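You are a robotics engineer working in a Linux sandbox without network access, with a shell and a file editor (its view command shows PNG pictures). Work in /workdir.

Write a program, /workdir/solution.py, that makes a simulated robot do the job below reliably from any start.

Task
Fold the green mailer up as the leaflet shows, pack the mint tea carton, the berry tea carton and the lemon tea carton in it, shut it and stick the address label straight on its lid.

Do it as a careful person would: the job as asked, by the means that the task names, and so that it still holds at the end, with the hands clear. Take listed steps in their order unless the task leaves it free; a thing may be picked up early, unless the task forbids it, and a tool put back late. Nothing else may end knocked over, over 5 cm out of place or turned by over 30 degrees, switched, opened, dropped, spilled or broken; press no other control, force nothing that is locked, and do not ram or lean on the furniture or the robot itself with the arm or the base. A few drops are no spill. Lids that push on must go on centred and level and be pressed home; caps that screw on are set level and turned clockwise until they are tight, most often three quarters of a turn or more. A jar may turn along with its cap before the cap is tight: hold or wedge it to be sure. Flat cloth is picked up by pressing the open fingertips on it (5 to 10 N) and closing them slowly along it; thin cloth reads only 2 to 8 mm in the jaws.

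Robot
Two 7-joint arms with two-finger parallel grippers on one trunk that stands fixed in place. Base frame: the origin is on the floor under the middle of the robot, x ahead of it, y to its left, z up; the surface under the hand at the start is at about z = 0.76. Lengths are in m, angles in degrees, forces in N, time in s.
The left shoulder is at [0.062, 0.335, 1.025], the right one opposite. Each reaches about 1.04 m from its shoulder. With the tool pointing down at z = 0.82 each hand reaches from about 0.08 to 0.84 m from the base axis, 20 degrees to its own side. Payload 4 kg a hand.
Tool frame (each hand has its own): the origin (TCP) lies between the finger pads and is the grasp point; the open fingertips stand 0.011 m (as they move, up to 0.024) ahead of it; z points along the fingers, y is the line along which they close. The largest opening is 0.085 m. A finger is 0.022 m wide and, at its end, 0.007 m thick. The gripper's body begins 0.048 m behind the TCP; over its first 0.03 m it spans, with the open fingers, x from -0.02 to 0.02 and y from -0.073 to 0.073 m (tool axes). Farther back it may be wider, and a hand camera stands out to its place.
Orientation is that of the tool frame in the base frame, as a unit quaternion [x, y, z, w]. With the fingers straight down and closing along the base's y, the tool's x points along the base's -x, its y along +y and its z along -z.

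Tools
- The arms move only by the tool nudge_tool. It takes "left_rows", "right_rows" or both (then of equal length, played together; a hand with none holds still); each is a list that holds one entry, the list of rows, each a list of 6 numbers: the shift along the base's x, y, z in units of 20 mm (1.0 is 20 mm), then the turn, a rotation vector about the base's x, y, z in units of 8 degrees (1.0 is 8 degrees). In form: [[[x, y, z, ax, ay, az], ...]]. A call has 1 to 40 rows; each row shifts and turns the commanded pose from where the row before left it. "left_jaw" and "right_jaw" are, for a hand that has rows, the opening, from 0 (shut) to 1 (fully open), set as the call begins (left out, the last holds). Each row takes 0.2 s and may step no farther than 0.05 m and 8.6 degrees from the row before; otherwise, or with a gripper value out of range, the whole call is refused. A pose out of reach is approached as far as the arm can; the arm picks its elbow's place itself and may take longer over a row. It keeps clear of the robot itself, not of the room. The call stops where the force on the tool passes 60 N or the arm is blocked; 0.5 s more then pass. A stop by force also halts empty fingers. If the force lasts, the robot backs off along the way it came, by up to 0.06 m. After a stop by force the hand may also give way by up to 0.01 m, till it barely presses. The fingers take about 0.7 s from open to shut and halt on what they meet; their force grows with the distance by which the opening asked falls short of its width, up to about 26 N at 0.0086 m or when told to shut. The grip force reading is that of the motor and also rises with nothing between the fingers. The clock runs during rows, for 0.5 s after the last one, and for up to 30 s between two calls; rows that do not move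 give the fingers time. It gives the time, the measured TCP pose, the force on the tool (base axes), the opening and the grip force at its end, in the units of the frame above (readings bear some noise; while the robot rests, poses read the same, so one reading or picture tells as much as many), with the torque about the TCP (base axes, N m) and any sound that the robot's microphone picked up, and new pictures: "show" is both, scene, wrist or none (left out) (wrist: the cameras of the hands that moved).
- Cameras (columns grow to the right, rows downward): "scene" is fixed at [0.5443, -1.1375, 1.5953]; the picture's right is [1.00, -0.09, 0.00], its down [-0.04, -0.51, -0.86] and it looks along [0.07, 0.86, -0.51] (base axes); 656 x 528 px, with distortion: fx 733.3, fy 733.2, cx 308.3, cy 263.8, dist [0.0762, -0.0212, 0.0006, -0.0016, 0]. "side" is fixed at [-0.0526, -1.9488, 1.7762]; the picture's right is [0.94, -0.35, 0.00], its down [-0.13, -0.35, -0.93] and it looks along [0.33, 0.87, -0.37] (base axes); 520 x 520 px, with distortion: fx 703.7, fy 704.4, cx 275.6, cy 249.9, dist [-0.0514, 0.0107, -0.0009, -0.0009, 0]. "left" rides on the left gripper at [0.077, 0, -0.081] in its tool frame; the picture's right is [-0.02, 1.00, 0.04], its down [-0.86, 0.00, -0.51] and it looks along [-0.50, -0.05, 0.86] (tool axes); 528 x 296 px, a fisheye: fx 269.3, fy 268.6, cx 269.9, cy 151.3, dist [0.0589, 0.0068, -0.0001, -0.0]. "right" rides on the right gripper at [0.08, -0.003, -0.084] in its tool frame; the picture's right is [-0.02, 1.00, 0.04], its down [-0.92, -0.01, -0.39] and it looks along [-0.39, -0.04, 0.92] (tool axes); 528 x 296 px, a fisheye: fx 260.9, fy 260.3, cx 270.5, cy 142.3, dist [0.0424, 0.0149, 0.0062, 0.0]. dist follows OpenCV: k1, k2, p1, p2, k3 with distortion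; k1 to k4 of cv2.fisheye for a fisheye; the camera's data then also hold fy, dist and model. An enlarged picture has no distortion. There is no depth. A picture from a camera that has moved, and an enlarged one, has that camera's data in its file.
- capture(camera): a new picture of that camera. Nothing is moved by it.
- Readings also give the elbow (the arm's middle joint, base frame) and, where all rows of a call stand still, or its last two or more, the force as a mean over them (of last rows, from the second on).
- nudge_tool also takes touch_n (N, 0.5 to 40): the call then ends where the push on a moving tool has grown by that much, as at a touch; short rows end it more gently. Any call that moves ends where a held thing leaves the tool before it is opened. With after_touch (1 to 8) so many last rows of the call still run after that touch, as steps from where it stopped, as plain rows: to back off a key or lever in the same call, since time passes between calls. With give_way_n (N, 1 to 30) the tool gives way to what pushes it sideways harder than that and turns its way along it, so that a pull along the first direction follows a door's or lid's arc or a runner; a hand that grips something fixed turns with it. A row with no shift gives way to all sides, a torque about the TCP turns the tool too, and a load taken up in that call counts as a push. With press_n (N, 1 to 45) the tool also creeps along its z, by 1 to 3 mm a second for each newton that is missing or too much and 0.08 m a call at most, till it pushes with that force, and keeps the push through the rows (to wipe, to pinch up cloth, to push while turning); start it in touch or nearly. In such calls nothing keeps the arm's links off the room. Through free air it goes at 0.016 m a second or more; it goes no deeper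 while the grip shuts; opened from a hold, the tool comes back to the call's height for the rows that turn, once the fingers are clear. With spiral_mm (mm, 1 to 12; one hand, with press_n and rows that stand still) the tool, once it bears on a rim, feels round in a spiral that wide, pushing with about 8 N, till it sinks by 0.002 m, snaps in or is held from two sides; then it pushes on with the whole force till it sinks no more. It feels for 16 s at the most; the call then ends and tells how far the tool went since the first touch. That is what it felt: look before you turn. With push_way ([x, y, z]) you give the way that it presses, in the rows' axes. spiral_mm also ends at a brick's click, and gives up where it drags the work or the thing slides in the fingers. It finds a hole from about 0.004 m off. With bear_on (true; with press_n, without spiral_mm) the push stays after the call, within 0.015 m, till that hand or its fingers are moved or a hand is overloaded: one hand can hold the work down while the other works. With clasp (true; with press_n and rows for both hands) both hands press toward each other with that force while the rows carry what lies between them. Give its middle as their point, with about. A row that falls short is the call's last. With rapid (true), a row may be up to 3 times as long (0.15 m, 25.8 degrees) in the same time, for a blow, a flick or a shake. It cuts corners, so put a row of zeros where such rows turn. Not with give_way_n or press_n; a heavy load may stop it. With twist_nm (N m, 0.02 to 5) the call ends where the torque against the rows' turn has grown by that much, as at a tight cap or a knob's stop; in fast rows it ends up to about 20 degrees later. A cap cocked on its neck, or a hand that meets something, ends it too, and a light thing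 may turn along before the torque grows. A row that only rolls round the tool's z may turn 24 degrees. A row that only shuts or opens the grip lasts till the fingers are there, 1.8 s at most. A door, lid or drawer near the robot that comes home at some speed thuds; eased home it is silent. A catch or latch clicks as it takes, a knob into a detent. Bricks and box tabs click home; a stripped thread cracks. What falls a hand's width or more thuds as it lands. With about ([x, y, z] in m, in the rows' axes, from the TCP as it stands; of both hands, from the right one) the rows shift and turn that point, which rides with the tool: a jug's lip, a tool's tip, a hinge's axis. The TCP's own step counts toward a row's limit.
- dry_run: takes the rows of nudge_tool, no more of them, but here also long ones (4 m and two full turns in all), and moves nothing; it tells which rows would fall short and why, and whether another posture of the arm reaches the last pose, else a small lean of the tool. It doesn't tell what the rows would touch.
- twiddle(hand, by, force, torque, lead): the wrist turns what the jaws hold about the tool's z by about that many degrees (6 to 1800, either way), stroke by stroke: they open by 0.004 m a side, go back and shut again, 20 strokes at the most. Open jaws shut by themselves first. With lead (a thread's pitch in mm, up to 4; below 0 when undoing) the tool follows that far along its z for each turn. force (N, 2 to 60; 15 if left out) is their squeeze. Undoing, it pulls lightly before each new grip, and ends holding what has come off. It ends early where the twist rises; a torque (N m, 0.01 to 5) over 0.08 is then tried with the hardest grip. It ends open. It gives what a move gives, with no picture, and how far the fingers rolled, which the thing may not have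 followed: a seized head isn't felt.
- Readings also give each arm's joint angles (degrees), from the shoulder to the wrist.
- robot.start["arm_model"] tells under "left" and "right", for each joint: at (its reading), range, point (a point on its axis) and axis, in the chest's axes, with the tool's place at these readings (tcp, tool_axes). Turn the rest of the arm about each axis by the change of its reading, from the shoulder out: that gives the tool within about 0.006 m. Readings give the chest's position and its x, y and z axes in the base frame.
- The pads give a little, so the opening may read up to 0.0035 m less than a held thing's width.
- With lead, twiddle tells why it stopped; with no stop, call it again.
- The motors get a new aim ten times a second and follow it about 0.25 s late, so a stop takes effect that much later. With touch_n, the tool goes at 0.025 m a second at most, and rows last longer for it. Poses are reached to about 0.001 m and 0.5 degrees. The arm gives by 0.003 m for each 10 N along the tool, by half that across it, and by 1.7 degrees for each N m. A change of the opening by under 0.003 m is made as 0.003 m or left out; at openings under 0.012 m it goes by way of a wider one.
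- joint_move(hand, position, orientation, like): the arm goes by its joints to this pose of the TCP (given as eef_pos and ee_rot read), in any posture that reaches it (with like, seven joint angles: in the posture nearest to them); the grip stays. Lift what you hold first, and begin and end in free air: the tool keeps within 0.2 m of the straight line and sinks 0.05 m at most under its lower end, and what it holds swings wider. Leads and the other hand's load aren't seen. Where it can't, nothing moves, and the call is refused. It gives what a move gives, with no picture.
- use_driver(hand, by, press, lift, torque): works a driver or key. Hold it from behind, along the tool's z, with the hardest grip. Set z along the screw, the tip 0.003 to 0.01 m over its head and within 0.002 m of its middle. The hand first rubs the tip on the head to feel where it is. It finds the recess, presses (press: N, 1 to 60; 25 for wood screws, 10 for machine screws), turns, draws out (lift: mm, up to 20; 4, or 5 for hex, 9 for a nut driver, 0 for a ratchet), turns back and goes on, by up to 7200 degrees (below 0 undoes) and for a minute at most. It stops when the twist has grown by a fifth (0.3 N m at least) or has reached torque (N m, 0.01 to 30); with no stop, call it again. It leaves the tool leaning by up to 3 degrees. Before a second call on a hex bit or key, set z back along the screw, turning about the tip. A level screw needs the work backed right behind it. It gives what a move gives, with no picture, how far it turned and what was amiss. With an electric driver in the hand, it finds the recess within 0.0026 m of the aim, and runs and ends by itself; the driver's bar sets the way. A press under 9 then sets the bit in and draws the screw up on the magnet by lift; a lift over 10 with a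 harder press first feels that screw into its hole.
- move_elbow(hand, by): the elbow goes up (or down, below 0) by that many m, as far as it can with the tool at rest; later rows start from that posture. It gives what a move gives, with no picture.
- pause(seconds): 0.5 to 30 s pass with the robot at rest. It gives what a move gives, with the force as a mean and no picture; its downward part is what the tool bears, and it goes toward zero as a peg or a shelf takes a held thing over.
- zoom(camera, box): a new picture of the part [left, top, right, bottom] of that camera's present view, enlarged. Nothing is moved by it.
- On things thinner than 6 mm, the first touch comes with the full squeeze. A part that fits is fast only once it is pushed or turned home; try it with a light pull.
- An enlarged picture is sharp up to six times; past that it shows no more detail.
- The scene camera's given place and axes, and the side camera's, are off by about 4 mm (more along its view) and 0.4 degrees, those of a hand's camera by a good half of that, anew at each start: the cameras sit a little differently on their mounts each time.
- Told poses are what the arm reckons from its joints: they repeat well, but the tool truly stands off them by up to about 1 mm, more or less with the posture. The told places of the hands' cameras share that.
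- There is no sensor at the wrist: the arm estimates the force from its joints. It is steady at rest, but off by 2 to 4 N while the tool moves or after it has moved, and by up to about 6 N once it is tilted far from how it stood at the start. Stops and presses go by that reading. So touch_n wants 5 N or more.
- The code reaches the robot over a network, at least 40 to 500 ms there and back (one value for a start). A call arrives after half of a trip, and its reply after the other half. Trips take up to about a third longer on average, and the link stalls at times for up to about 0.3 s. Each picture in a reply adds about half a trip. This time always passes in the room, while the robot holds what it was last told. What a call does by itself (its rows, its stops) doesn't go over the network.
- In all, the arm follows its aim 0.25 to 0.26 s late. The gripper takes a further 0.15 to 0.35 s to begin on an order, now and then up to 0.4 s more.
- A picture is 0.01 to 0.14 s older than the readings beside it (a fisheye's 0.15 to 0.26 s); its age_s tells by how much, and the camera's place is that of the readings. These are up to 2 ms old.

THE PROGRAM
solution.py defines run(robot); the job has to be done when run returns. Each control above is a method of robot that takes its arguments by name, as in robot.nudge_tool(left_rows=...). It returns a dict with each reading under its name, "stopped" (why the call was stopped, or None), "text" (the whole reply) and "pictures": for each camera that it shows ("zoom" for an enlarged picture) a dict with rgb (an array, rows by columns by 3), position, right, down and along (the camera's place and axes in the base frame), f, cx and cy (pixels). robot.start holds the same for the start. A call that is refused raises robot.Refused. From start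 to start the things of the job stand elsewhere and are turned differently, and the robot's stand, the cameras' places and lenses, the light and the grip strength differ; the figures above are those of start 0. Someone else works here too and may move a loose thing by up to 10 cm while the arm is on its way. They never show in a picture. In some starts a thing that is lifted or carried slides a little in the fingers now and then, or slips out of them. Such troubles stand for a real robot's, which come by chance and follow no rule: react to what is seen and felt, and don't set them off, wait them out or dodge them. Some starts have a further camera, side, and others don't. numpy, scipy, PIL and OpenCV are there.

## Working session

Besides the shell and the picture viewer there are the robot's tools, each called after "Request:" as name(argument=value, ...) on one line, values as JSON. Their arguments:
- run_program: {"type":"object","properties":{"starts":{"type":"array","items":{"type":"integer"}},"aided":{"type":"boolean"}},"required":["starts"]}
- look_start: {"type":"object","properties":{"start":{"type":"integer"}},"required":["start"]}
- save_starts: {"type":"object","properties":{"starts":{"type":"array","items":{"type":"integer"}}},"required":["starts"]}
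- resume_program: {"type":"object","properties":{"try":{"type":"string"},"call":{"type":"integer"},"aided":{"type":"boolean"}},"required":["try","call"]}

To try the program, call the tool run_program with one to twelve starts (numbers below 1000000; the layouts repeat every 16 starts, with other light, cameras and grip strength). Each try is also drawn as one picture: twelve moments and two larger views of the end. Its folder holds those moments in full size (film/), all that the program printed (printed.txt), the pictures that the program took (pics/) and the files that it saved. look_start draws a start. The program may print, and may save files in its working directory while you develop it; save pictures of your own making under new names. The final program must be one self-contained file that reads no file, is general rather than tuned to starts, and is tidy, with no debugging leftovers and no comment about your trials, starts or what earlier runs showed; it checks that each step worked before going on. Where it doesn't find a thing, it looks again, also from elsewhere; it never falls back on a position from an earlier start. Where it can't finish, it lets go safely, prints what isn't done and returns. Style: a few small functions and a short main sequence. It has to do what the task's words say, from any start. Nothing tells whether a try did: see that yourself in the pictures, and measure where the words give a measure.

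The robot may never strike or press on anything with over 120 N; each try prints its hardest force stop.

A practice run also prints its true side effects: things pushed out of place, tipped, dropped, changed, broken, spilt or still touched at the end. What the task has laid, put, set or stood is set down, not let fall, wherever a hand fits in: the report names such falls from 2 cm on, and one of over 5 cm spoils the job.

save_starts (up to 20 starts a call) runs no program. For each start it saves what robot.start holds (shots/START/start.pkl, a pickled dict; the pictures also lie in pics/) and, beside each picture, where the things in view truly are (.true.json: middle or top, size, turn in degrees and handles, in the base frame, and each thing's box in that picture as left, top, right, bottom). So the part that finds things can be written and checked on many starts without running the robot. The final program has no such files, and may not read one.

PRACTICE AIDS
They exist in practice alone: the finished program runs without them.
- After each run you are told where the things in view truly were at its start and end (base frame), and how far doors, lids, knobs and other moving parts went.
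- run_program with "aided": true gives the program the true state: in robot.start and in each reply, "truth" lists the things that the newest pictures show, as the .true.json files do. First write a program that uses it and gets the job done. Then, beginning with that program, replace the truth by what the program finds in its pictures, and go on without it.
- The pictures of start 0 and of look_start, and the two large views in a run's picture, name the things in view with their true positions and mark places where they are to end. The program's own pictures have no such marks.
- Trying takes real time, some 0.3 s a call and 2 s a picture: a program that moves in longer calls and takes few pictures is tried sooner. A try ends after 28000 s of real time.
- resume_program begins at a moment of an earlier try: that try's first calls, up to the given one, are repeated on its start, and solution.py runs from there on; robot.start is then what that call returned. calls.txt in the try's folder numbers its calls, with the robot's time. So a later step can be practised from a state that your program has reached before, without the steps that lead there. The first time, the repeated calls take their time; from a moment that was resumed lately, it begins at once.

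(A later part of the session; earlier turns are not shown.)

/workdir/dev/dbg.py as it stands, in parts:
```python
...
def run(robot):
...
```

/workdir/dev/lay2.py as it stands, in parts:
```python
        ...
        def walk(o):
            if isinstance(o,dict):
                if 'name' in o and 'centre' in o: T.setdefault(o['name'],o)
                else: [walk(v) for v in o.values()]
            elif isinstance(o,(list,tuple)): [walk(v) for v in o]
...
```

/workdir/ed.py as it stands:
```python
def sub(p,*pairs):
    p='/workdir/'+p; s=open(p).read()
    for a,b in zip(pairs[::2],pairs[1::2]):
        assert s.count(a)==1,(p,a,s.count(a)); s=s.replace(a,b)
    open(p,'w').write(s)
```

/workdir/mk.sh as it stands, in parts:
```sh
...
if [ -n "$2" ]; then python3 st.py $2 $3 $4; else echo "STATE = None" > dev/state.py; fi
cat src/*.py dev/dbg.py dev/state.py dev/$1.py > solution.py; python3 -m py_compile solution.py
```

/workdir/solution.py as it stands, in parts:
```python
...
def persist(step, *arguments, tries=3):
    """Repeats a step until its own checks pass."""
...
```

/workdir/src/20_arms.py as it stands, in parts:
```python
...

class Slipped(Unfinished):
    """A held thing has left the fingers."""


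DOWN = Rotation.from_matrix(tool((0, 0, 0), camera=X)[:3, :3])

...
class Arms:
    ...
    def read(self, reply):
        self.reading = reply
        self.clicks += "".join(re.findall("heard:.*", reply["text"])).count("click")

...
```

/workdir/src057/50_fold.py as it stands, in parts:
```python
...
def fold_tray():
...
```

```bash
cd /workdir && cat src/45_common.py src/70_main.py
```

```text
class Mailer:
    """What is known of the mailer: its pose, the angles of its creases and the room around it."""

    def __init__(self):
        self.pose, self.angles = placed(540, 0, 760, -90), dict.fromkeys(PANELS, 0)
        self.home = self.clearance = None

    @property
    def table(self):
        return self.pose[2, 3]

    def place(self, x=WORK_X):
        """A pose square to the robot, in the lane where the mailer is worked on."""
        return placed(x, self.home[1], self.table, -90)

    def squeeze(self, pose, margin=18, more=()):
        """The cost of a pose in which the blank, or `more` points that go with it, come close to other things."""
        return 10 * max(0, margin - self.clearance(apply(pose, np.vstack([*OUTLINES.values(), *more]))))

    def fit(self, views, guess, shape):
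        """Fits the pose, and the angles that `shape` gives a guess for, to the views."""
        bent = lambda values: self.angles | dict(zip(shape, values[4:]))
        faces = lambda values: mailer_faces(placed(*values[:4]), bent(values))
        values, agreement = refine(views, green, faces, [*place_of(guess), *shape.values()], [10, 10, 0.01, 5] + [10] * len(shape))
        seen('mailer', views, faces(values), agreement, placed(*values[:4]), dict(zip(shape, values[4:])))
        return agreement, placed(*values[:4]), bent(values)

    def locate(self, views, shapes=({},)):
        """Measures the mailer anew; `shapes` holds the crease angles that it may have by now."""
        guess, loose = self.pose, {name: self.angles[name] for name in LOOSE if 3 < abs(self.angles[name]) != 90}
        for _ in range(2):
            agreement, pose, angles = max((self.fit(views, guess, loose | shape) for shape in shapes), key=lambda fit: fit[0])
            if agreement > 0.6:
                self.pose, self.angles = pose, angles
                return True
            guess = search(views, green, lambda pose: mailer_faces(pose, self.angles | shapes[0]), guess, range(-30, 31, 6), 132)
        return False


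def both(paths, **options):
    return arms.move_both({hand: [box.pose @ pose for pose in path] for hand, path in paths.items()}, **options)


def go(hand, path, **options):
    """Moves a hand along poses given in the mailer's frame."""
    return both({hand: path}, **options)


def travel(hand, pose, height=130, **options):
    arms.travel({hand: box.pose @ pose}, box.table + height, **options)


def local(hand):
    return np.linalg.inv(box.pose) @ arms.pose(hand)


def rise(hand, distance=60, **options):
    return arms.move(hand, [shift(0, 0, distance) @ arms.pose(hand)], **options)


def press(hand, force, bear_on=True):
    """Presses straight down; the slant of the push makes up for the way the arm gives."""
    way = unit(0.35 * unit((shoulder(hand) - arms.pose(hand)[:3, 3]) * (1, 1, 0)) - Z)
    arms.move(hand, [arms.pose(hand)] * 8, press_n=force, push_way=way.tolist(), bear_on=bear_on)
    back = -arms.pose(hand)[:3, :3].T @ way
    opening, offsets = arms.exits.get(hand, (None, [20 * back]))
    arms.exits[hand] = opening, [0.68 * force * back + offset for offset in [0, *offsets]]


def pinch(hand, thickness=3):
    width = arms.grip(hand, 0); note('taken')
    if abs(width - thickness) > 1.7:
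        raise Unfinished("the fingers missed the card")


def take(hand, grip, opening=45, way=((0, 0, -60),), thickness=3):
    """Pinches the card; the hand comes in, and later leaves, by the `way` (in the tool's frame)."""
    path = [grip @ shift(offset) for offset in reversed(way)] + [grip]
    travel(hand, path[0], height=205, jaw=opening)
    arms.exits[hand] = opening, way
    if go(hand, path, stride=5, touch_n=14):
        raise Unfinished("the fingers ran into the card")
    pinch(hand, thickness)


def let_go(*hands):
    """Ends the hands' grips or presses; each hand goes back the way it came."""
    for hand in hands:
        opening, way = arms.exits.pop(hand, (None, ()))
        if opening:
            arms.grip(hand, opening)
        path = [arms.pose(hand) @ shift(offset) for offset in way]
        arms.move(hand, path)
        if path and apart(path[-1], arms.pose(hand)) > 5:
            arms.move(hand, path[-1:])


def look_from(poses):
    arms.travel(poses, box.table + 215, jaw=85)
    for hand in poses:
        arms.settle(hand)
    return arms.look(*poses)


def lookout(hand, ahead=-20):
    return tool(box.pose[:3, 3] + (ahead, -hand * 165, 215), leaning(-hand * Y, 20), -hand * Y)


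def find_mailer(*shapes):
    """Takes the hands off the mailer and looks at it, from other places too if need be."""
    let_go(*reversed(list(arms.exits)))
    for ahead in (-20, -80, 50):
        if box.locate(look_from({hand: lookout(hand, ahead) for hand in NAME}), shapes or ({},)):
            return
    raise Unfinished("the mailer was not seen in the shape that it should have by now")


def persist(step, *arguments, tries=3):
    """Repeats a step until its own checks pass."""
    for left in reversed(range(tries)):
        try:
            return step(*arguments)
        except Unfinished as trouble:
            log('   RETRY', step.__name__, trouble)
            if not left:
                raise


def fold(step, hand, shape, tries=4):
    """Repeats a folding step until it goes through and the creases are seen to stay near their angles in `shape`."""
    for _ in range(tries):
        trouble = None
        try:
            step(hand)
        except Unfinished as error:
            trouble = error; log('   TROUBLE', step.__name__, trouble)
        stages = np.linspace(list(shape.values()), [box.angles[name] for name in shape], 3 if shape else 1)
        find_mailer(*(dict(zip(shape, stage)) for stage in stages))
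        if not trouble and all(box.angles[name] > angle - 15 for name, angle in shape.items() if angle > 0):
            return
    raise trouble or Unfinished("a crease sprang back")


def surveys():
    """Yields sets of views of the whole table, each from other places."""
    for x, y in ((530, 0), (470, 60), (590, -60)):
        views = []
        for side, camera in ((135, Y), (200, -Y)):
            views += look_from({hand: tool((x, y - hand * side, 1020), -Z, hand * camera) for hand in NAME})
        yield views


def survey_blank():
    """Finds the flat mailer and the free room around it."""
    for views in surveys():
        pose = find_blank(views, arms.cameras)
        if pose is not None:
            box.pose, box.clearance = pose, clearance_map(views, pose); seen('mailer', views, mailer_faces(pose), 1, pose)
            return
    raise Unfinished("the flat mailer was not found")


def feel_table(hand, place):
    """Touches the flat card to learn the table's height."""
    pose = tool(place, -Z, hand * box.pose[1, :3])
    travel(hand, shift(0, 0, 16) @ pose, jaw=0)
    if not go(hand, [shift(0, 0, -12) @ pose], stride=1, touch_n=6):
        raise Unfinished("the table was not felt")
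    box.pose[2, 3] = apply(arms.pose(hand), (0, 0, TIP))[2] - 3; note('felt')


def choose_home():
    """Where the blank has room to lie square to the robot, and the right hand has room beside it."""
    aisle = [(225, v, 0) for v in range(-55, 180, 6)]
    nearest = max(485, np.vstack(mailer_faces(box.pose))[:, 0].min() + 75)
    cost = lambda x, y: sum(box.squeeze(placed(ahead, y, 0, -90), 25, aisle) for ahead in (x, WORK_X)) + 4 * x + abs(y)
    return min((cost(x, y), x, y) for x in nearest + np.array([0, 12, 24]) for y in box.pose[1, 3] + np.arange(-120, 121, 2))[1:]


def way_home():
    first, last = (place_of(pose @ shift(HUB)) for pose in (box.pose, box.place(box.home[0])))
    first[3] = wrap(first[3], -90)
    path = [placed(*state) @ shift(-HUB) for state in np.linspace(first, last, int(abs(first[3] + 90) / 15) + 2)[1:]]
    detour = lambda pose: min(range(-60, 61, 6), key=lambda y: box.squeeze(shift(0, y, 0) @ pose) + abs(y))
    return [shift(0, detour(pose), 0) @ pose for pose in path[:-1]] + [path[-1] @ turn(Z, np.clip(-90 - first[3], -4, 4))]


def slide_blank(path):
    """Presses both hands' fingertips on the blank and draws it along the path."""
    midway = turn(Z, wrap(place_of(path[-1])[3] - place_of(box.pose)[3]) / 2) @ box.pose
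    across = midway[:3, :3].T @ -Y
    tips = {hand: tool(hand * 96 * across, leaning(hand * across, 8), hand * across) for hand in NAME}
    arms.travel({hand: box.pose @ shift(0, 0, 12) @ tip for hand, tip in tips.items()}, box.table + 130, jaw=0)
    arms.move_both({hand: [pose @ shift(0, 0, -0.5) @ tip for pose in [box.pose] * 3 + path] for hand, tip in tips.items()}, stride=10)
    box.pose = path[-1]; note('slid', arms.force(LEFT))
    both({hand: [shift(0, 0, 30) @ tip] for hand, tip in tips.items()}, loaded=True)


def square_blank():
    """Turns the flat mailer square to the robot."""
    survey_blank()
    box.home = choose_home(); log('   home', np.array(box.home))
    feel_table(LEFT if box.pose[1, 3] > 0 else RIGHT, (0, 0, 0))
    for _ in range(12):
        find_mailer()
        if np.abs(place_of(np.linalg.inv(box.place(box.home[0])) @ box.pose) / (16, 16, 1, 6)).max() < 1:
            return
        slide_blank(way_home()[:3])
    raise Unfinished("the flat mailer did not follow the fingers")


def withdraw():
    """Sets down whatever is still held and takes the hands away."""
    for hand in NAME:
        with contextlib.suppress(Unfinished, arms.robot.Refused):
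            if arms.holding[hand]:
                rise(hand, -120, stride=3, touch_n=6)
            let_go(hand)
            rise(hand, max(0, 215 - local(hand)[2, 3]))


def run(robot):
    global arms, box
    arms, box = Arms(robot), Mailer()
    jobs = [fold_mailer, pack_cartons, shut_mailer, stick_label]
    try:
        while jobs:
            jobs[0]()
            jobs.pop(0)
        print("The mailer is folded, packed, shut and labelled.")
    except (Unfinished, robot.Refused) as trouble:
        withdraw()
        print(f"Stopped because {trouble}. Not done:", ", ".join(job.__name__.replace("_", " ") for job in jobs))
```

```bash
cd /workdir && cat src/50_fold.py
```

```text
def hold_down(hand):
    pose = tool((0, 35, 6), leaning(hand * X, 28), Y, (0, 6.5 * hand, TIP))
    travel(hand, pose @ shift(0, 0, -30), jaw=0)
    go(hand, [pose])
    press(hand, 43)


def lift_front_edge(hand):
    """Lifts the flat front wall half way, by the friction of a finger's pad on its cut edge."""
    corner = (0, -hand * 42.5, fingertip(85))
    at = lambda angle, radius: tool(apply(turn(-X, angle, FRONT), (hand * 26, -54 - radius, -0.7)), leaning(-Y, 4), -hand * X, corner)
    radius = lambda: np.linalg.norm((apply(local(hand), corner) - FRONT)[1:])
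    travel(hand, shift(0, 0, 4) @ at(0, 76), height=45, jaw=85)
    go(hand, [at(0, 76), at(0, 61)], stride=1.5); note('touch', radius())
    edge = radius()
    go(hand, [at(angle, edge - 10) for angle in steps(0, 50, 1.3)], loaded=True); note('lifted', radius())
    lifted = radius() > edge - 6
    go(hand, [shift(0, -28, 8) @ local(hand)], loaded=True)
    if not lifted:
        raise Unfinished("the front wall did not come up")


def push_front_wall(hand):
    def at(angle, radius=52):
        place = apply(turn(-X, angle, FRONT), (hand * 25, -54 - radius, 0))
        return tool(place, leaning(-Y, np.interp(angle, [40, 110], [45, 15])), -hand * X, (0, 6.5 * hand, TIP))

    rise(hand, 10, jaw=0)
    travel(hand, at(14, 100), height=55)
    go(hand, [at(13, 80), at(18, 62)] + [at(angle) for angle in steps(30, 120, 10)], stride=10)
    go(hand, [at(angle) for angle in steps(122, 148, 2)], touch_n=15); note('over')
    arms.wait(8)
    go(hand, [at(angle) for angle in steps(125, 55, 10)] + [at(55, 95)])


def fold_front_wall(hand):
    hold_down(-hand)
    if box.angles["front"] < 12:
        feel_table(hand, (hand * 30, -70, 0))
        lift_front_edge(hand)
    push_front_wall(hand)


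def front_grip(hand, angle=88, lean=40):
    flat = tool((hand * 42, -54 - 55, 1.5), (-hand * sin(lean), cos(lean), 0), -hand * X, (0, 0, 0))
    return turn(-X, angle, FRONT) @ flat


def take_front(hand, pose):
    """Takes the mailer by its front wall and slides it to the pose."""
    if not arms.holding[hand]:
        take(hand, front_grip(hand))
    box.pose = pose
    go(hand, [front_grip(hand)], stride=8)


def lid_grip(hand, wall=90, lid=-35, rise=12):
    flat = tool((hand * (91 - 0.2 * rise), 180 + rise, 1.5), (-hand * cos(rise), -sin(rise), 0), Y, (0, 0, 0))
    return turn(X, wall, BACK) @ turn(X, lid, LID) @ flat


PAST_WING = (-4, 0, -14), (72, 0, -35)


def take_lid(hand, wall, lid):
    """Takes the lid, coming in along its plane so that the wrist stays close, and brings it to these angles."""
    now = box.angles["back"], box.angles["lid"]
    take(hand, lid_grip(hand, *now), 70, PAST_WING)
    go(hand, [lid_grip(hand, *angles) for angles in np.linspace(now, (wall, lid), 8)], stride=8); note('lid')


def rolled(hand, angle, reach=232):
    """The blank tipped up on the side of `hand`, about the end of its other side."""
    return turn(-hand * Y, angle, (-hand * reach, 0, 0))


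def both_grips(hand, roll, sag, wall, lid, front):
    """The poses of one hand on the lid and of the other on the front wall."""
    return {hand: rolled(hand, roll) @ turn(-X, sag, FRONT) @ lid_grip(hand, wall, lid), -hand: rolled(hand, roll) @ front_grip(-hand, front)}


def bend_back(hand, *states, **options):
    poses = [both_grips(hand, *state) for ends in zip(states, states[1:]) for state in np.linspace(*ends, 13)]
    both({side: [pose[side] for pose in poses] for side in NAME}, **options); note('bent', arms.force(hand))


def fold_back_wall(hand):
    """Tips the blank so that `hand` can take the lid, and bends the back wall well past upright."""
    take_front(-hand, box.place(min(box.home[0], WORK_X - 10)))
    states = [(0, 0, box.angles["back"], box.angles["lid"], 88)]
    if both_grips(hand, *states[0])[hand][2, 3] < 80:
        states = [(24, 10.5, *states[0][2:]), (17, 4, 35, -20, 100)]
    tipping = [rolled(hand, angle) @ front_grip(-hand) for angle in steps(0, states[0][0], 3)]
    go(-hand, tipping); note('rolled')
    try:
        take(hand, both_grips(hand, *states[0])[hand], 70, [(0, 0, -70)])
    except Unfinished:
        let_go(hand)
        go(-hand, tipping[::-1], touch_n=10)
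        raise
    upright, rest = (0, 0, 115, -35, 80), (0, 0, 85, -35, 88)
    bend_back(hand, *states, (0, 0, 62, -20, 92), upright)
    arms.exits[hand] = 70, PAST_WING
    bend_back(hand, upright, (0, 0, 150, -62, 72), touch_n=15)
    arms.wait(8)
    bend_back(hand, upright, rest)
    box.pose = box.place()
    both({side: [pose] for side, pose in both_grips(hand, *rest).items()}, stride=8)


def ear_grip(hand, wall, angle):
    way, lean, rise = (-1, -15, 88) if wall == "front" else (1, 29, 72)
    flat = tool((hand * (125.5 - way * 1.5), way * 96, 1.5), (-hand * sin(lean), -way * cos(lean), 0), -way * hand * X)
    return panel_poses({wall: rise, (wall + " ear", hand): angle})[wall + " ear", hand] @ flat


def fold_ears(hand):
    stretch = lambda pose: max(0, wrist_reach(hand, pose @ ear_grip(hand, "back", 153)) - 712)
    places = [shift(x, y, 0) @ box.place() for x in range(-70, 1, 10) for y in range(-30, 31, 5)]
    take_front(-hand, min(places, key=lambda pose: stretch(pose) + box.squeeze(pose, 8) + np.linalg.norm(pose - box.place()) / 10))
    for wall in ("front", "back"):
        if not box.angles[wall + " ear", hand]:
            take(hand, ear_grip(hand, wall, 0), 36)
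            go(hand, [ear_grip(hand, wall, angle) for angle in steps(0, 153, 8)]); note('ear')
            arms.wait(6)
            go(hand, [ear_grip(hand, wall, angle) for angle in steps(150, 90, 8)])
            box.angles[wall + " ear", hand] = 90
            let_go(hand)
    take_front(-hand, box.place())


def side_finger(hand, u, z, lean, opening=0):
    """The pose with the tip of the inner finger at `u`, `z`, midway along the side wall."""
    return tool((hand * u, 0, z), leaning(hand * X, lean) + 0.15 * Y, Y, (0, -hand * (opening / 2 + 3), TIP))


def side_sweep(hand, first=36):
    """Carries the side wall's far end up along its arc."""
    return [side_finger(hand, 88 + 122 * cos(a), 122 * sin(a), np.interp(a, [36, 84], [45, 25])) for a in steps(first, 84, 8)]


def raise_side(hand):
    """Tips the mailer so that `hand` gets under the side wall, and creases that wall upright."""
    tipping = [rolled(hand, angle, 88.2) @ front_grip(-hand) for angle in steps(0, 21, 4)]
    sweep = side_sweep(hand)
    take_front(-hand, box.place())
    travel(hand, side_finger(hand, 250, 100, 45), height=150, jaw=0)
    go(-hand, tipping); note('tipped')
    go(hand, [side_finger(hand, 220, 85, 45), sweep[0]], stride=10)
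    arms.exits[hand] = None, [(0, 0, -40)]
    go(-hand, tipping[::-1]); note('level')
    if arms.force(-hand)[2] > 16:
        raise Unfinished("the mailer slid in the fingers")
    go(hand, sweep, stride=8); note('up')
    arms.wait(6)
    go(hand, sweep[::-1], stride=12)


def wall_grip(hand):
    return side_finger(hand, 50.8, 30, 0, 62)


def hold_square(hand):
    """Holds the mailer by a finished side wall, or else by its lid with the back wall upright."""
    if box.angles["inner", hand]:
        return take(hand, wall_grip(hand), 35, thickness=9.5)
    take_front(-hand, box.place())
    take_lid(hand, 89, -35)
    rise(hand, -12, stride=1, touch_n=6)
    rise(hand, -5); note('borne')
    let_go(-hand)


def seat_tabs(hand):
    """Pinches the side wall flat, eases the grip so that the tabs sink into their slots, and pushes it down."""
    arms.grip(hand, 26)
    go(hand, [side_finger(hand, 52, 12, 0, 62)], stride=2)
    for _ in range(8):
        if arms.grip(hand, 0) < 11:
            break
        note('stalled')
        arms.grip(hand, arms.opening(hand) + 3.5)
    arms.grip(hand, 10)
    pinch(hand, 9.5)
    press(hand, 45, bear_on=False); note('pressed')
    arms.grip(hand, 10)


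def roll_in(hand):
    """Rolls the side wall's inner half over the ears."""
    hold_square(-hand)
    sweep = side_sweep(hand, min(box.angles["outer", hand] - 4, 36))
    travel(hand, sweep[0] @ shift(0, 0, -40), height=170, jaw=0)
    go(hand, sweep, stride=10); note('up')
    arms.grip(hand, 62)
    arms.exits[hand] = 25, [(0, 0, -85)]
    stroke = (52, 105, 22), (42, 88, 20), (39, 72, 20), (42, 55, 15), (46, 38, 6), (50.8, 22, 0)
    go(hand, [side_finger(hand, *place, 62) for place in stroke], stride=6); note('down')
    seat_tabs(hand)
    box.angles |= dict.fromkeys(["front", "back", ("outer", hand), ("top", hand), ("inner", hand)], 90)


def lock_tabs(hand, clicks):
    """Presses on the side wall until both of its tabs have clicked home."""
    for v in (0, -28, 28, 0):
        if arms.clicks < clicks + 2:
            pose = tool((hand * 83, v, 77))
            travel(hand, pose, height=110, jaw=0)
            press(hand, 45); note('top', apply(local(hand), (0, 0, TIP)))
            let_go(hand)
    if arms.clicks < clicks + 2:
        raise Unfinished("a side wall's tabs did not click home")


def fold_tray():
    fold(fold_front_wall, RIGHT if box.pose[1, 3] > -30 else LEFT, {"front": 83})
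    fold(fold_back_wall, RIGHT, {"back": 72, "lid": -25})
    for hand in NAME:
        fold(fold_ears, hand, {})
    for hand in NAME:
        fold(raise_side, hand, {("outer", hand): 45})
    for hand in NAME:
        clicks = arms.clicks
        fold(roll_in, hand, {})
        lock_tabs(hand, clicks)


def lid_part(name, lid=-8, angle=0):
    return panel_poses({"back": 90, name: angle, "lid": lid})[name]


def fold_tuck(hand):
    def at(angle):
        flap = lid_part("tuck", angle=angle)
        return tool(apply(flap, (hand * 25, 272, 0)), leaning(hand * X, 30), Y, (11 * np.clip(3 * flap[1, 2], -1, 1), 0, TIP))

    travel(hand, shift(0, 30, 0) @ at(0), height=260, jaw=0)
    go(hand, [shift(0, 8, 0) @ at(0)] + [at(angle) for angle in steps(30, 85, 10)], stride=8); note('tuck')
    arms.wait(6)
    box.angles["tuck"] = 45
    go(hand, [at(angle) for angle in steps(85, 25, 15)] + [shift(0, 0, 35) @ at(25), shift(hand * 60, -120, 35) @ at(25)]); note('free')


def wing_grip(hand, lid, angle, lean=20):
    return lid_part(("wing", hand), lid, angle) @ tool((hand * 116.6, 192, 1.5), (-hand * sin(lean), -cos(lean), 0), -hand * X)


def tuck_in_wings(hand):
    """Bends both wings square and swings the lid half shut by them. The other hand comes from holding the lid."""
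    take(hand, wing_grip(hand, -8, box.angles["wing", hand]), way=[(0, 0, -40)])
    arms.exits[-hand] = 45, [(-4, 0, -20)]
    let_go(-hand)
    take(-hand, wing_grip(-hand, -8, box.angles["wing", -hand]), way=[(0, 0, -40)])
    both({side: [wing_grip(side, *state) for state in np.linspace((-8, box.angles["wing", side]), (0, 91), 12)] for side in NAME}, stride=8); note('wings')
    box.pose = placed(575, np.clip(0, box.home[1] - 115, box.home[1] + 115), box.table, -90)
    both({side: [wing_grip(side, lid, 91) for lid in steps(0, 47, 4)] for side in NAME}, stride=8); note('wings')
    box.angles |= {"lid": 10, ("wing", LEFT): 52, ("wing", RIGHT): 52}
    leave_wing(hand)
    rise(hand, 95)


def leave_wing(hand):
    arms.exits[hand] = 18, np.array([(0, -36, 0), (hand * 28, -36, 0)]) @ local(hand)[:3, :3]
    let_go(hand); note('free')


def pin_box(hand):
    pose = tool((hand * 83.5, 15, 76), leaning(hand * X, 20), hand * X, (-11, 0, TIP))
    travel(hand, shift(hand * 10, 0, 15) @ pose, height=110, jaw=0)
    go(hand, [pose])
    press(hand, 28); note('pinned', apply(local(hand), (-11, 0, TIP)))


def on_lid(hand, lid, v, lean):
    """The pose, with the jaws 50 mm open, whose rear fingertip lies on the lid."""
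    place = apply(lid_part("lid", lid), (0, v, 0))
    return tool(place, leaning(-Y, lean) - 0.45 * hand * X, hand * X, (11, -hand * 25, fingertip(50)))


def astride(hand, lid, tuck):
    """The pose with one fingertip on the lid and the other on its tuck flap."""
    slant = np.degrees(np.arcsin(37 * sin(tuck) / 50))
    return on_lid(hand, lid, 228.5 + 37 * cos(tuck) - 50 * cos(slant), lid - 90 + slant)


def shut_lid(hand):
    if box.angles["lid"] < 35:
        take_lid(-hand, 90, -8)
        if box.angles["tuck"] < 25:
            fold_tuck(hand)
        tuck_in_wings(hand)
    box.pose = box.pose @ shift(0, 2, 0)
    travel(hand, astride(hand, 42, 48), height=195, jaw=50); note('astride')
    if arms.holding[-hand]:
        leave_wing(-hand)
    pin_box(-hand)
    go(hand, [astride(hand, *state) for state in [(46, 85), (46, 100), (46, 114), (56, 114), (64, 112)]], stride=5); note('in')
    go(hand, [on_lid(hand, *state) for state in [(64, 190, 0), (70, 200, -10), (80, 200, -10), (86, 200, -10)]], stride=4); note('down')
    press(hand, 15); note('pressed', apply(local(hand), (11, -hand * 25, fingertip(50))))
    if abs((local(hand) - on_lid(hand, 90, 200, -10))[2, 3]) > 6:
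        raise Unfinished("the lid did not come down on the walls")
    arms.wait(8)


def shut_mailer():
    shut = dict.fromkeys(["lid", "tuck", ("wing", LEFT), ("wing", RIGHT)], 90)
    fold(shut_lid, LEFT, shut)
    box.angles |= shut
```

```bash
cd /workdir && cat src/60_pack.py; cat ed.py brief.py
```

```text
def over_carton(carton, height):
    """The left hand with its fingertips `height` above a carton's top, closing across its width."""
    heading = wrap(place_of(carton)[3], bearing(carton[:3, 3] - shoulder(LEFT)) - 72, 180)
    return within_reach(LEFT, tool(carton[:3, 3] + height * Z, -Z, np.array([cos(heading), sin(heading), 0]), (0, 0, fingertip(55))))


def spot_carton(name, views, guess, reach, slack=2):
    pose, size, agreement = find_block(views, CARTONS[name], CARTON, guess, reach, (slack, 3))
    seen(name + ' tea carton', views, block_faces(pose, *size, 0), agreement, pose, size)
    return (pose, size[0] * 0.68) if agreement > 0.5 else (None, None)


def find_carton(name):
    """Searches the table for a carton and ends with the left hand right above it."""
    for x, y in ((540, 330), (540, 200), (660, 400), (420, 400), (540, 30)):
        guess = placed(x, y + box.pose[1, 3], box.table + 25, -90)
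        for height, reach in ((200, 270), (100, 132), (100, 132), (100, 132)):
            arms.travel({LEFT: over_carton(guess, height)}, box.table + (260 if height > 100 else 150), jaw=85)
            pose, width = spot_carton(name, arms.look(LEFT), guess, reach)
            if pose is None:
                break
            if height == 100 and np.linalg.norm((pose - guess)[:2, 3]) < 20:
                return pose, width
            guess = pose
    raise Unfinished(f"the {name} tea carton was not found")


def pick_carton(name):
    let_go(LEFT)
    carton, width = find_carton(name)
    arms.move(LEFT, [over_carton(carton, 40)] * 4 + [over_carton(carton, 8)], jaw=width + 8)
    arms.exits[LEFT] = width + 8, [(0, 0, -90)]
    arms.move(LEFT, [over_carton(carton, -30)], stride=2, touch_n=6)
    depth = (over_carton(carton, 0) - arms.pose(LEFT))[2, 3]; note('down', depth)
    rise(LEFT, np.clip(depth - 13, 1, 3))
    arms.grip(LEFT, width - 6); note('grasped', width, arms.reading['left_grasp_force'])
    if depth < 7 or not arms.holding[LEFT]:
        raise Unfinished(f"the fingers missed the {name} tea carton")


def set_carton(name, layer):
    """Carries a carton over the side wall and lowers it until it rests on the stack."""
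    above = tool((0, 4, 112), point=(0, 0, 0))
    rise(LEFT, 30, stride=8)
    box.locate(arms.look(RIGHT))
    if local(LEFT)[0, 3] < -200:
        travel(LEFT, shift(-235, 0, -57) @ above, height=55, stride=20); note('beside')
        go(LEFT, [shift(-170, 0, 0) @ above], stride=14)
    travel(LEFT, above, height=112, stride=14)
    go(LEFT, [shift(0, 0, 17 * layer - 76) @ above], stride=5, touch_n=6) or rise(LEFT, -50, stride=1.5, touch_n=5); note('set', local(LEFT)[:3, 3])
    if local(LEFT)[2, 3] > 78:
        raise Unfinished(f"the {name} tea carton caught on the mailer's rim")
    let_go(LEFT)


def stacked(name, layer):
    place = box.pose @ shift(0, 4, 20 + 17 * layer)
    for u, z in ((0, 138), (-30, 120), (30, 170)):
        travel(LEFT, tool((u, 0, z)), height=140)
        carton, _ = spot_carton(name, arms.look(LEFT), place, 30)
        if carton is not None:
            return np.abs(carton - place)[:2, 3].max() < 12
    return False


def pack_carton(name, layer):
    if not arms.holding[LEFT]:
        persist(pick_carton, name)
    set_carton(name, layer)
    if not stacked(name, layer):
        raise Unfinished(f"the {name} tea carton does not lie in its place")


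def pack_cartons():
    find_mailer()
    for layer, name in enumerate(CARTONS):
        persist(pack_carton, name, layer)
    find_mailer()


def spot_label(views, guess, reach):
    pose, size, agreement = find_block(views, white, LABEL, guess, reach, (0.15, 0.5))
    seen('address label', views, block_faces(pose, *size, 0), agreement, pose, size)
    return placed(*pose[:3, 3], wrap(place_of(pose)[3], place_of(guess)[3], 180)) if agreement > 0.5 else None


def find_label():
    """Finds the label from where it stands out against its dark feeder."""
    for views in surveys():
        feeder, size, q = find_block(views, black, FEEDER, shift(540, box.home[1] - 340, box.table + 60), 210, (1, 1))
        seen('label feeder', views, block_faces(feeder, *size, 60), q, feeder, size)
        label, views = placed(feeder[0, 3] - 55, feeder[1, 3], box.table + 75, -90), []
        for back, height in ((130, 80), (100, 55)):
            if label is not None:
                arms.travel({RIGHT: tool(apply(label, (0, -back, height)) - 45 * Y, -Z, Y)}, box.table + 170)
                views += arms.look(RIGHT)
                label = spot_label(views, label, 120)
        if label is not None:
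            return label
    raise Unfinished("the address label was not found")


def label_grip(slant, tilt=0):
    """A grip on the corner of the label's free end, in the label's frame."""
    outward = np.array([cos(slant), -sin(slant), 0])
    return tool((13, -23, 0), leaning(outward, 90 - tilt), np.cross(Z, outward))


def pick_label():
    """Peels the label off its feeder and returns the slant of the grip."""
    let_go(RIGHT)
    label = find_label()
    slant = np.clip(place_of(label)[3] + 112, 0, 45)
    grip, back = label @ label_grip(slant, 12), (0, 9, -44)
    arms.travel({RIGHT: grip @ shift(back)}, box.table + 160, jaw=22); note('pre')
    arms.exits[RIGHT] = 22, [back]
    arms.move(RIGHT, [grip], stride=5, touch_n=10)
    arms.grip(RIGHT, 0); note('gripped')
    arms.move(RIGHT, [shift(10 * Z - 25 * label[:3, 1]) @ grip], stride=3); note('peeled')
    if not 0.15 < arms.opening(RIGHT) < 1.5:
        raise Unfinished("the fingers missed the address label")
    return slant


def fingers_on_label(u, v, height):
    return LABEL_PLACE @ tool((u, v, height), -Z, -X)


def label_slip(views, pose):
    """How far the label is seen to have slid from the pose in which the fingers should hold it."""
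    faces = lambda values: block_faces(pose @ placed(*values), *LABEL)
    values, agreement = refine(views, white, faces, np.zeros(4), [5, 5, 1, 8]); seen('address label', views, faces(values), agreement, pose @ placed(*values), values)
    return placed(*values[:2], 0, values[3]) if agreement > 0.6 else np.eye(4)


def lay_label(slant):
    """Brings the label's left edge down on the lid, pins it there and draws the holding fingers out."""
    grip = label_grip(slant)
    laid = LABEL_PLACE @ turn(-Y, 24 + slant / 9, (-25, 0, 0))
    arms.travel({LEFT: lookout(LEFT)}, box.table + 215)
    box.locate(arms.look(LEFT))
    travel(RIGHT, shift(0, 0, 12) @ laid @ grip, height=140); note('shown')
    travel(LEFT, fingers_on_label(-5, 0, 95), height=200, jaw=85)
    laid = laid @ np.linalg.inv(label_slip(arms.look(LEFT), arms.pose(RIGHT) @ np.linalg.inv(grip))) @ grip
    go(RIGHT, [shift(0, 0, 12) @ laid, shift(0, 0, 1.5) @ laid], stride=6); note('laid')
    travel(LEFT, fingers_on_label(-16, 27, 8), jaw=0)
    arms.grip(RIGHT, 8)
    press(LEFT, 12); note('pressed')
    go(RIGHT, [shift(25 * cos(slant), -25 * sin(slant), 4) @ laid], stride=2)
    arms.exits[RIGHT] = None, [(0, 0, -30)]
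    let_go(RIGHT); note('out')


def stick_label():
    lay_label(persist(pick_label))
    for u, v in ((12, 25), (12, 8), (-12, 8), (-12, -8), (12, -8), (12, -25), (-12, -25)):
        let_go(LEFT)
        go(LEFT, [fingers_on_label(u, v, 20), fingers_on_label(u, v, 2)])
        press(LEFT, 12)
    find_mailer()
    label = spot_label(arms.look(*NAME), box.pose @ LABEL_PLACE, 60)
    if label is None or abs(place_of(np.linalg.inv(box.pose) @ label)[3]) > 5:
        raise Unfinished("the address label was not seen straight on the shut lid")
def sub(p,*pairs):
    p='/workdir/'+p; s=open(p).read()
    for a,b in zip(pairs[::2],pairs[1::2]):
        assert s.count(a)==1,(p,a,s.count(a)); s=s.replace(a,b)
    open(p,'w').write(s)
import sys,glob,re,os
tail=int(sys.argv[1]) if len(sys.argv)>1 else 4
runs=sorted(glob.glob('/workdir/runs/[0-9]*_start*')); n=sys.argv[2] if len(sys.argv)>2 else os.path.basename(runs[-1])[:3]
for d in runs:
    if not os.path.basename(d).startswith(n): continue
    L=open(d+'/log.txt').read().rstrip().split('\n'); print('==',os.path.basename(d),len(L))
    for i,l in enumerate(L):
        hot=re.search(r'^\S*(Error|Unfinished|Slipped|Refused)|TROUBLE|RETRY|RESULT|   ! (?!\d+ nudge_tool \[.heard: click, click.\])',l)
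        if hot or i>=len(L)-tail: print(l[:190].replace('  ',' '))
```

```bash
cd /workdir && cat > /tmp/e1.py <<'EOF'
import sys; sys.path.insert(0,'/workdir')
from ed import sub
sub('src/20_arms.py', '''class Slipped(Unfinished):
    """A held thing has left the fingers."""


''', '')
sub('src/50_fold.py', 'def fold_tray():\n', 'def fold_mailer():\n    persist(square_blank)\n')
sub('dev/dbg.py', '\ndef run(robot):\n', '\nreal_run = run\ndef run(robot):\n')
EOF
python3 /tmp/e1.py && cat > strip.py <<'EOF'
"""builds the final program (src/*.py without the debug calls) into the file named"""
import glob, re, sys, ast
src = ''.join(open(f).read() for f in sorted(glob.glob('/workdir/src/*.py')))
lines = src.split('\n')
cuts = [n for n in ast.walk(ast.parse(src)) if isinstance(n, ast.Expr) and isinstance(n.value, ast.Call) and getattr(n.value.func, 'id', '') in ('note', 'seen', 'log', 'snap')]
for n in sorted(cuts, key=lambda n: (-n.lineno, -n.col_offset)):
    assert n.lineno == n.end_lineno
    l = lines[n.lineno - 1]; assert not l[n.end_col_offset:].strip(), l
    rest = l[:n.col_offset].rstrip().rstrip(';')
    if rest.strip(): lines[n.lineno - 1] = rest
    else: del lines[n.lineno - 1]
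out = '\n'.join(lines); ast.parse(out)
open(sys.argv[1], 'w').write(out); print(len(lines), 'lines')
EOF
python3 strip.py /tmp/final.py && (python3 -m pyflakes /tmp/final.py || true) && ./mk.sh x1 && grep -n "real_run\|fold_mailer\|Slipped" solution.py && python3 -c "import solution; print(solution.real_run)"; cat dev/fake.py | head -40
```

```text
1209 lines
931:def fold_mailer():
1206:    jobs = [fold_mailer, pack_cartons, shut_mailer, stick_label]
1296:real_run = run
1343:    real_run(spy)
<function run at 0x7fe05ccbbec0>
import glob,sys,inspect
for f in sorted(glob.glob('/workdir/src/*.py')): exec(open(f).read())
np.set_printoptions(precision=0,suppress=True,linewidth=200)
note=log=seen=lambda *a,**k:None
REC=[]; JW=[]; JAW={1:85,-1:85}
class FakeArms(Arms):
    def __init__(s):
        s.aim={h:tool((500,-h*200,1000),-Z,h*Y) for h in NAME}; s.exits={}; s.holding={1:0,-1:0}; s.clicks=0; s.reading={n+'_joint angles':[0]*7 for n in NAME.values()}
    def pose(s,h): return s.aim[h]
    def force(s,h): return np.zeros(3)
    def opening(s,h): return 3
    def move_both(s,paths,stride=30,**k):
        if k.get('jaw') is not None: JAW.update(dict.fromkeys(paths,k['jaw']))
        names=[f.function for f in inspect.stack()[1:9]]
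        step=next((n for n in names if n not in('move','go','both','travel','take','rise','press','<lambda>','grip','pinch')),'?')
        for st in s.track(paths,30):
            for h in paths: REC.append((step+('*' if 'travel' in names else ''),h,st[h])); JW.append(JAW[h])
        s.aim=dict(s.aim); s.aim.update({h:p[-1] for h,p in paths.items() if len(p)})
        return k.get("touch_n",99)<10
    def route(s,h,goal,height): return [shift(0,0,max(0,height-goal[2,3]))@goal,goal]
    def travel(s,goals,height,**k):
        for h,g in goals.items():
            REC.append(('up*',h,shift(0,0,max(0,height-s.aim[h][2,3]))@s.aim[h])); JW.append(JAW[h]); s.aim[h]=s.route(h,g,height)[0]
        s.move_both({h:s.route(h,g,height) for h,g in goals.items()})
    def grip(s,h,o): JAW[h]=o; return 3
    def wait(s,t): pass
    def look(s,*h): return []
def pinch(h,*a): JAW[h]=3
def _loc(s,v,shapes=({},)): s.angles|=shapes[0]; return True
Mailer.locate=_loc
def feel_table(*a): pass
def lock_tabs(hand,c): travel(hand,tool((hand*83,0,77)),height=110)
def sim(x,y,fn):
    global arms,box
    REC.clear(); JW.clear(); arms=FakeArms(); box=Mailer(); box.pose=placed(x,y,760,-90); box.home=(x,y); box.clearance=lambda p:18-abs(p[:,1].mean()-y); fn()
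    out={}
    for step,h,T in REC:
        d=np.linalg.norm(apply(T,(0,0,-309))-shoulder(h)); k=(step,NAME[h][0]); lo,hi=out.get(k,(999,0)); out[k]=(min(lo,d),max(hi,d))
    return ' '.join(f'{k[0]}:{k[1]}={v:.0f}' for k,lh in out.items() for v in lh if v<262 and v==lh[0] or v>705 and v==lh[1])
python3.13: No module named pyflakes
```

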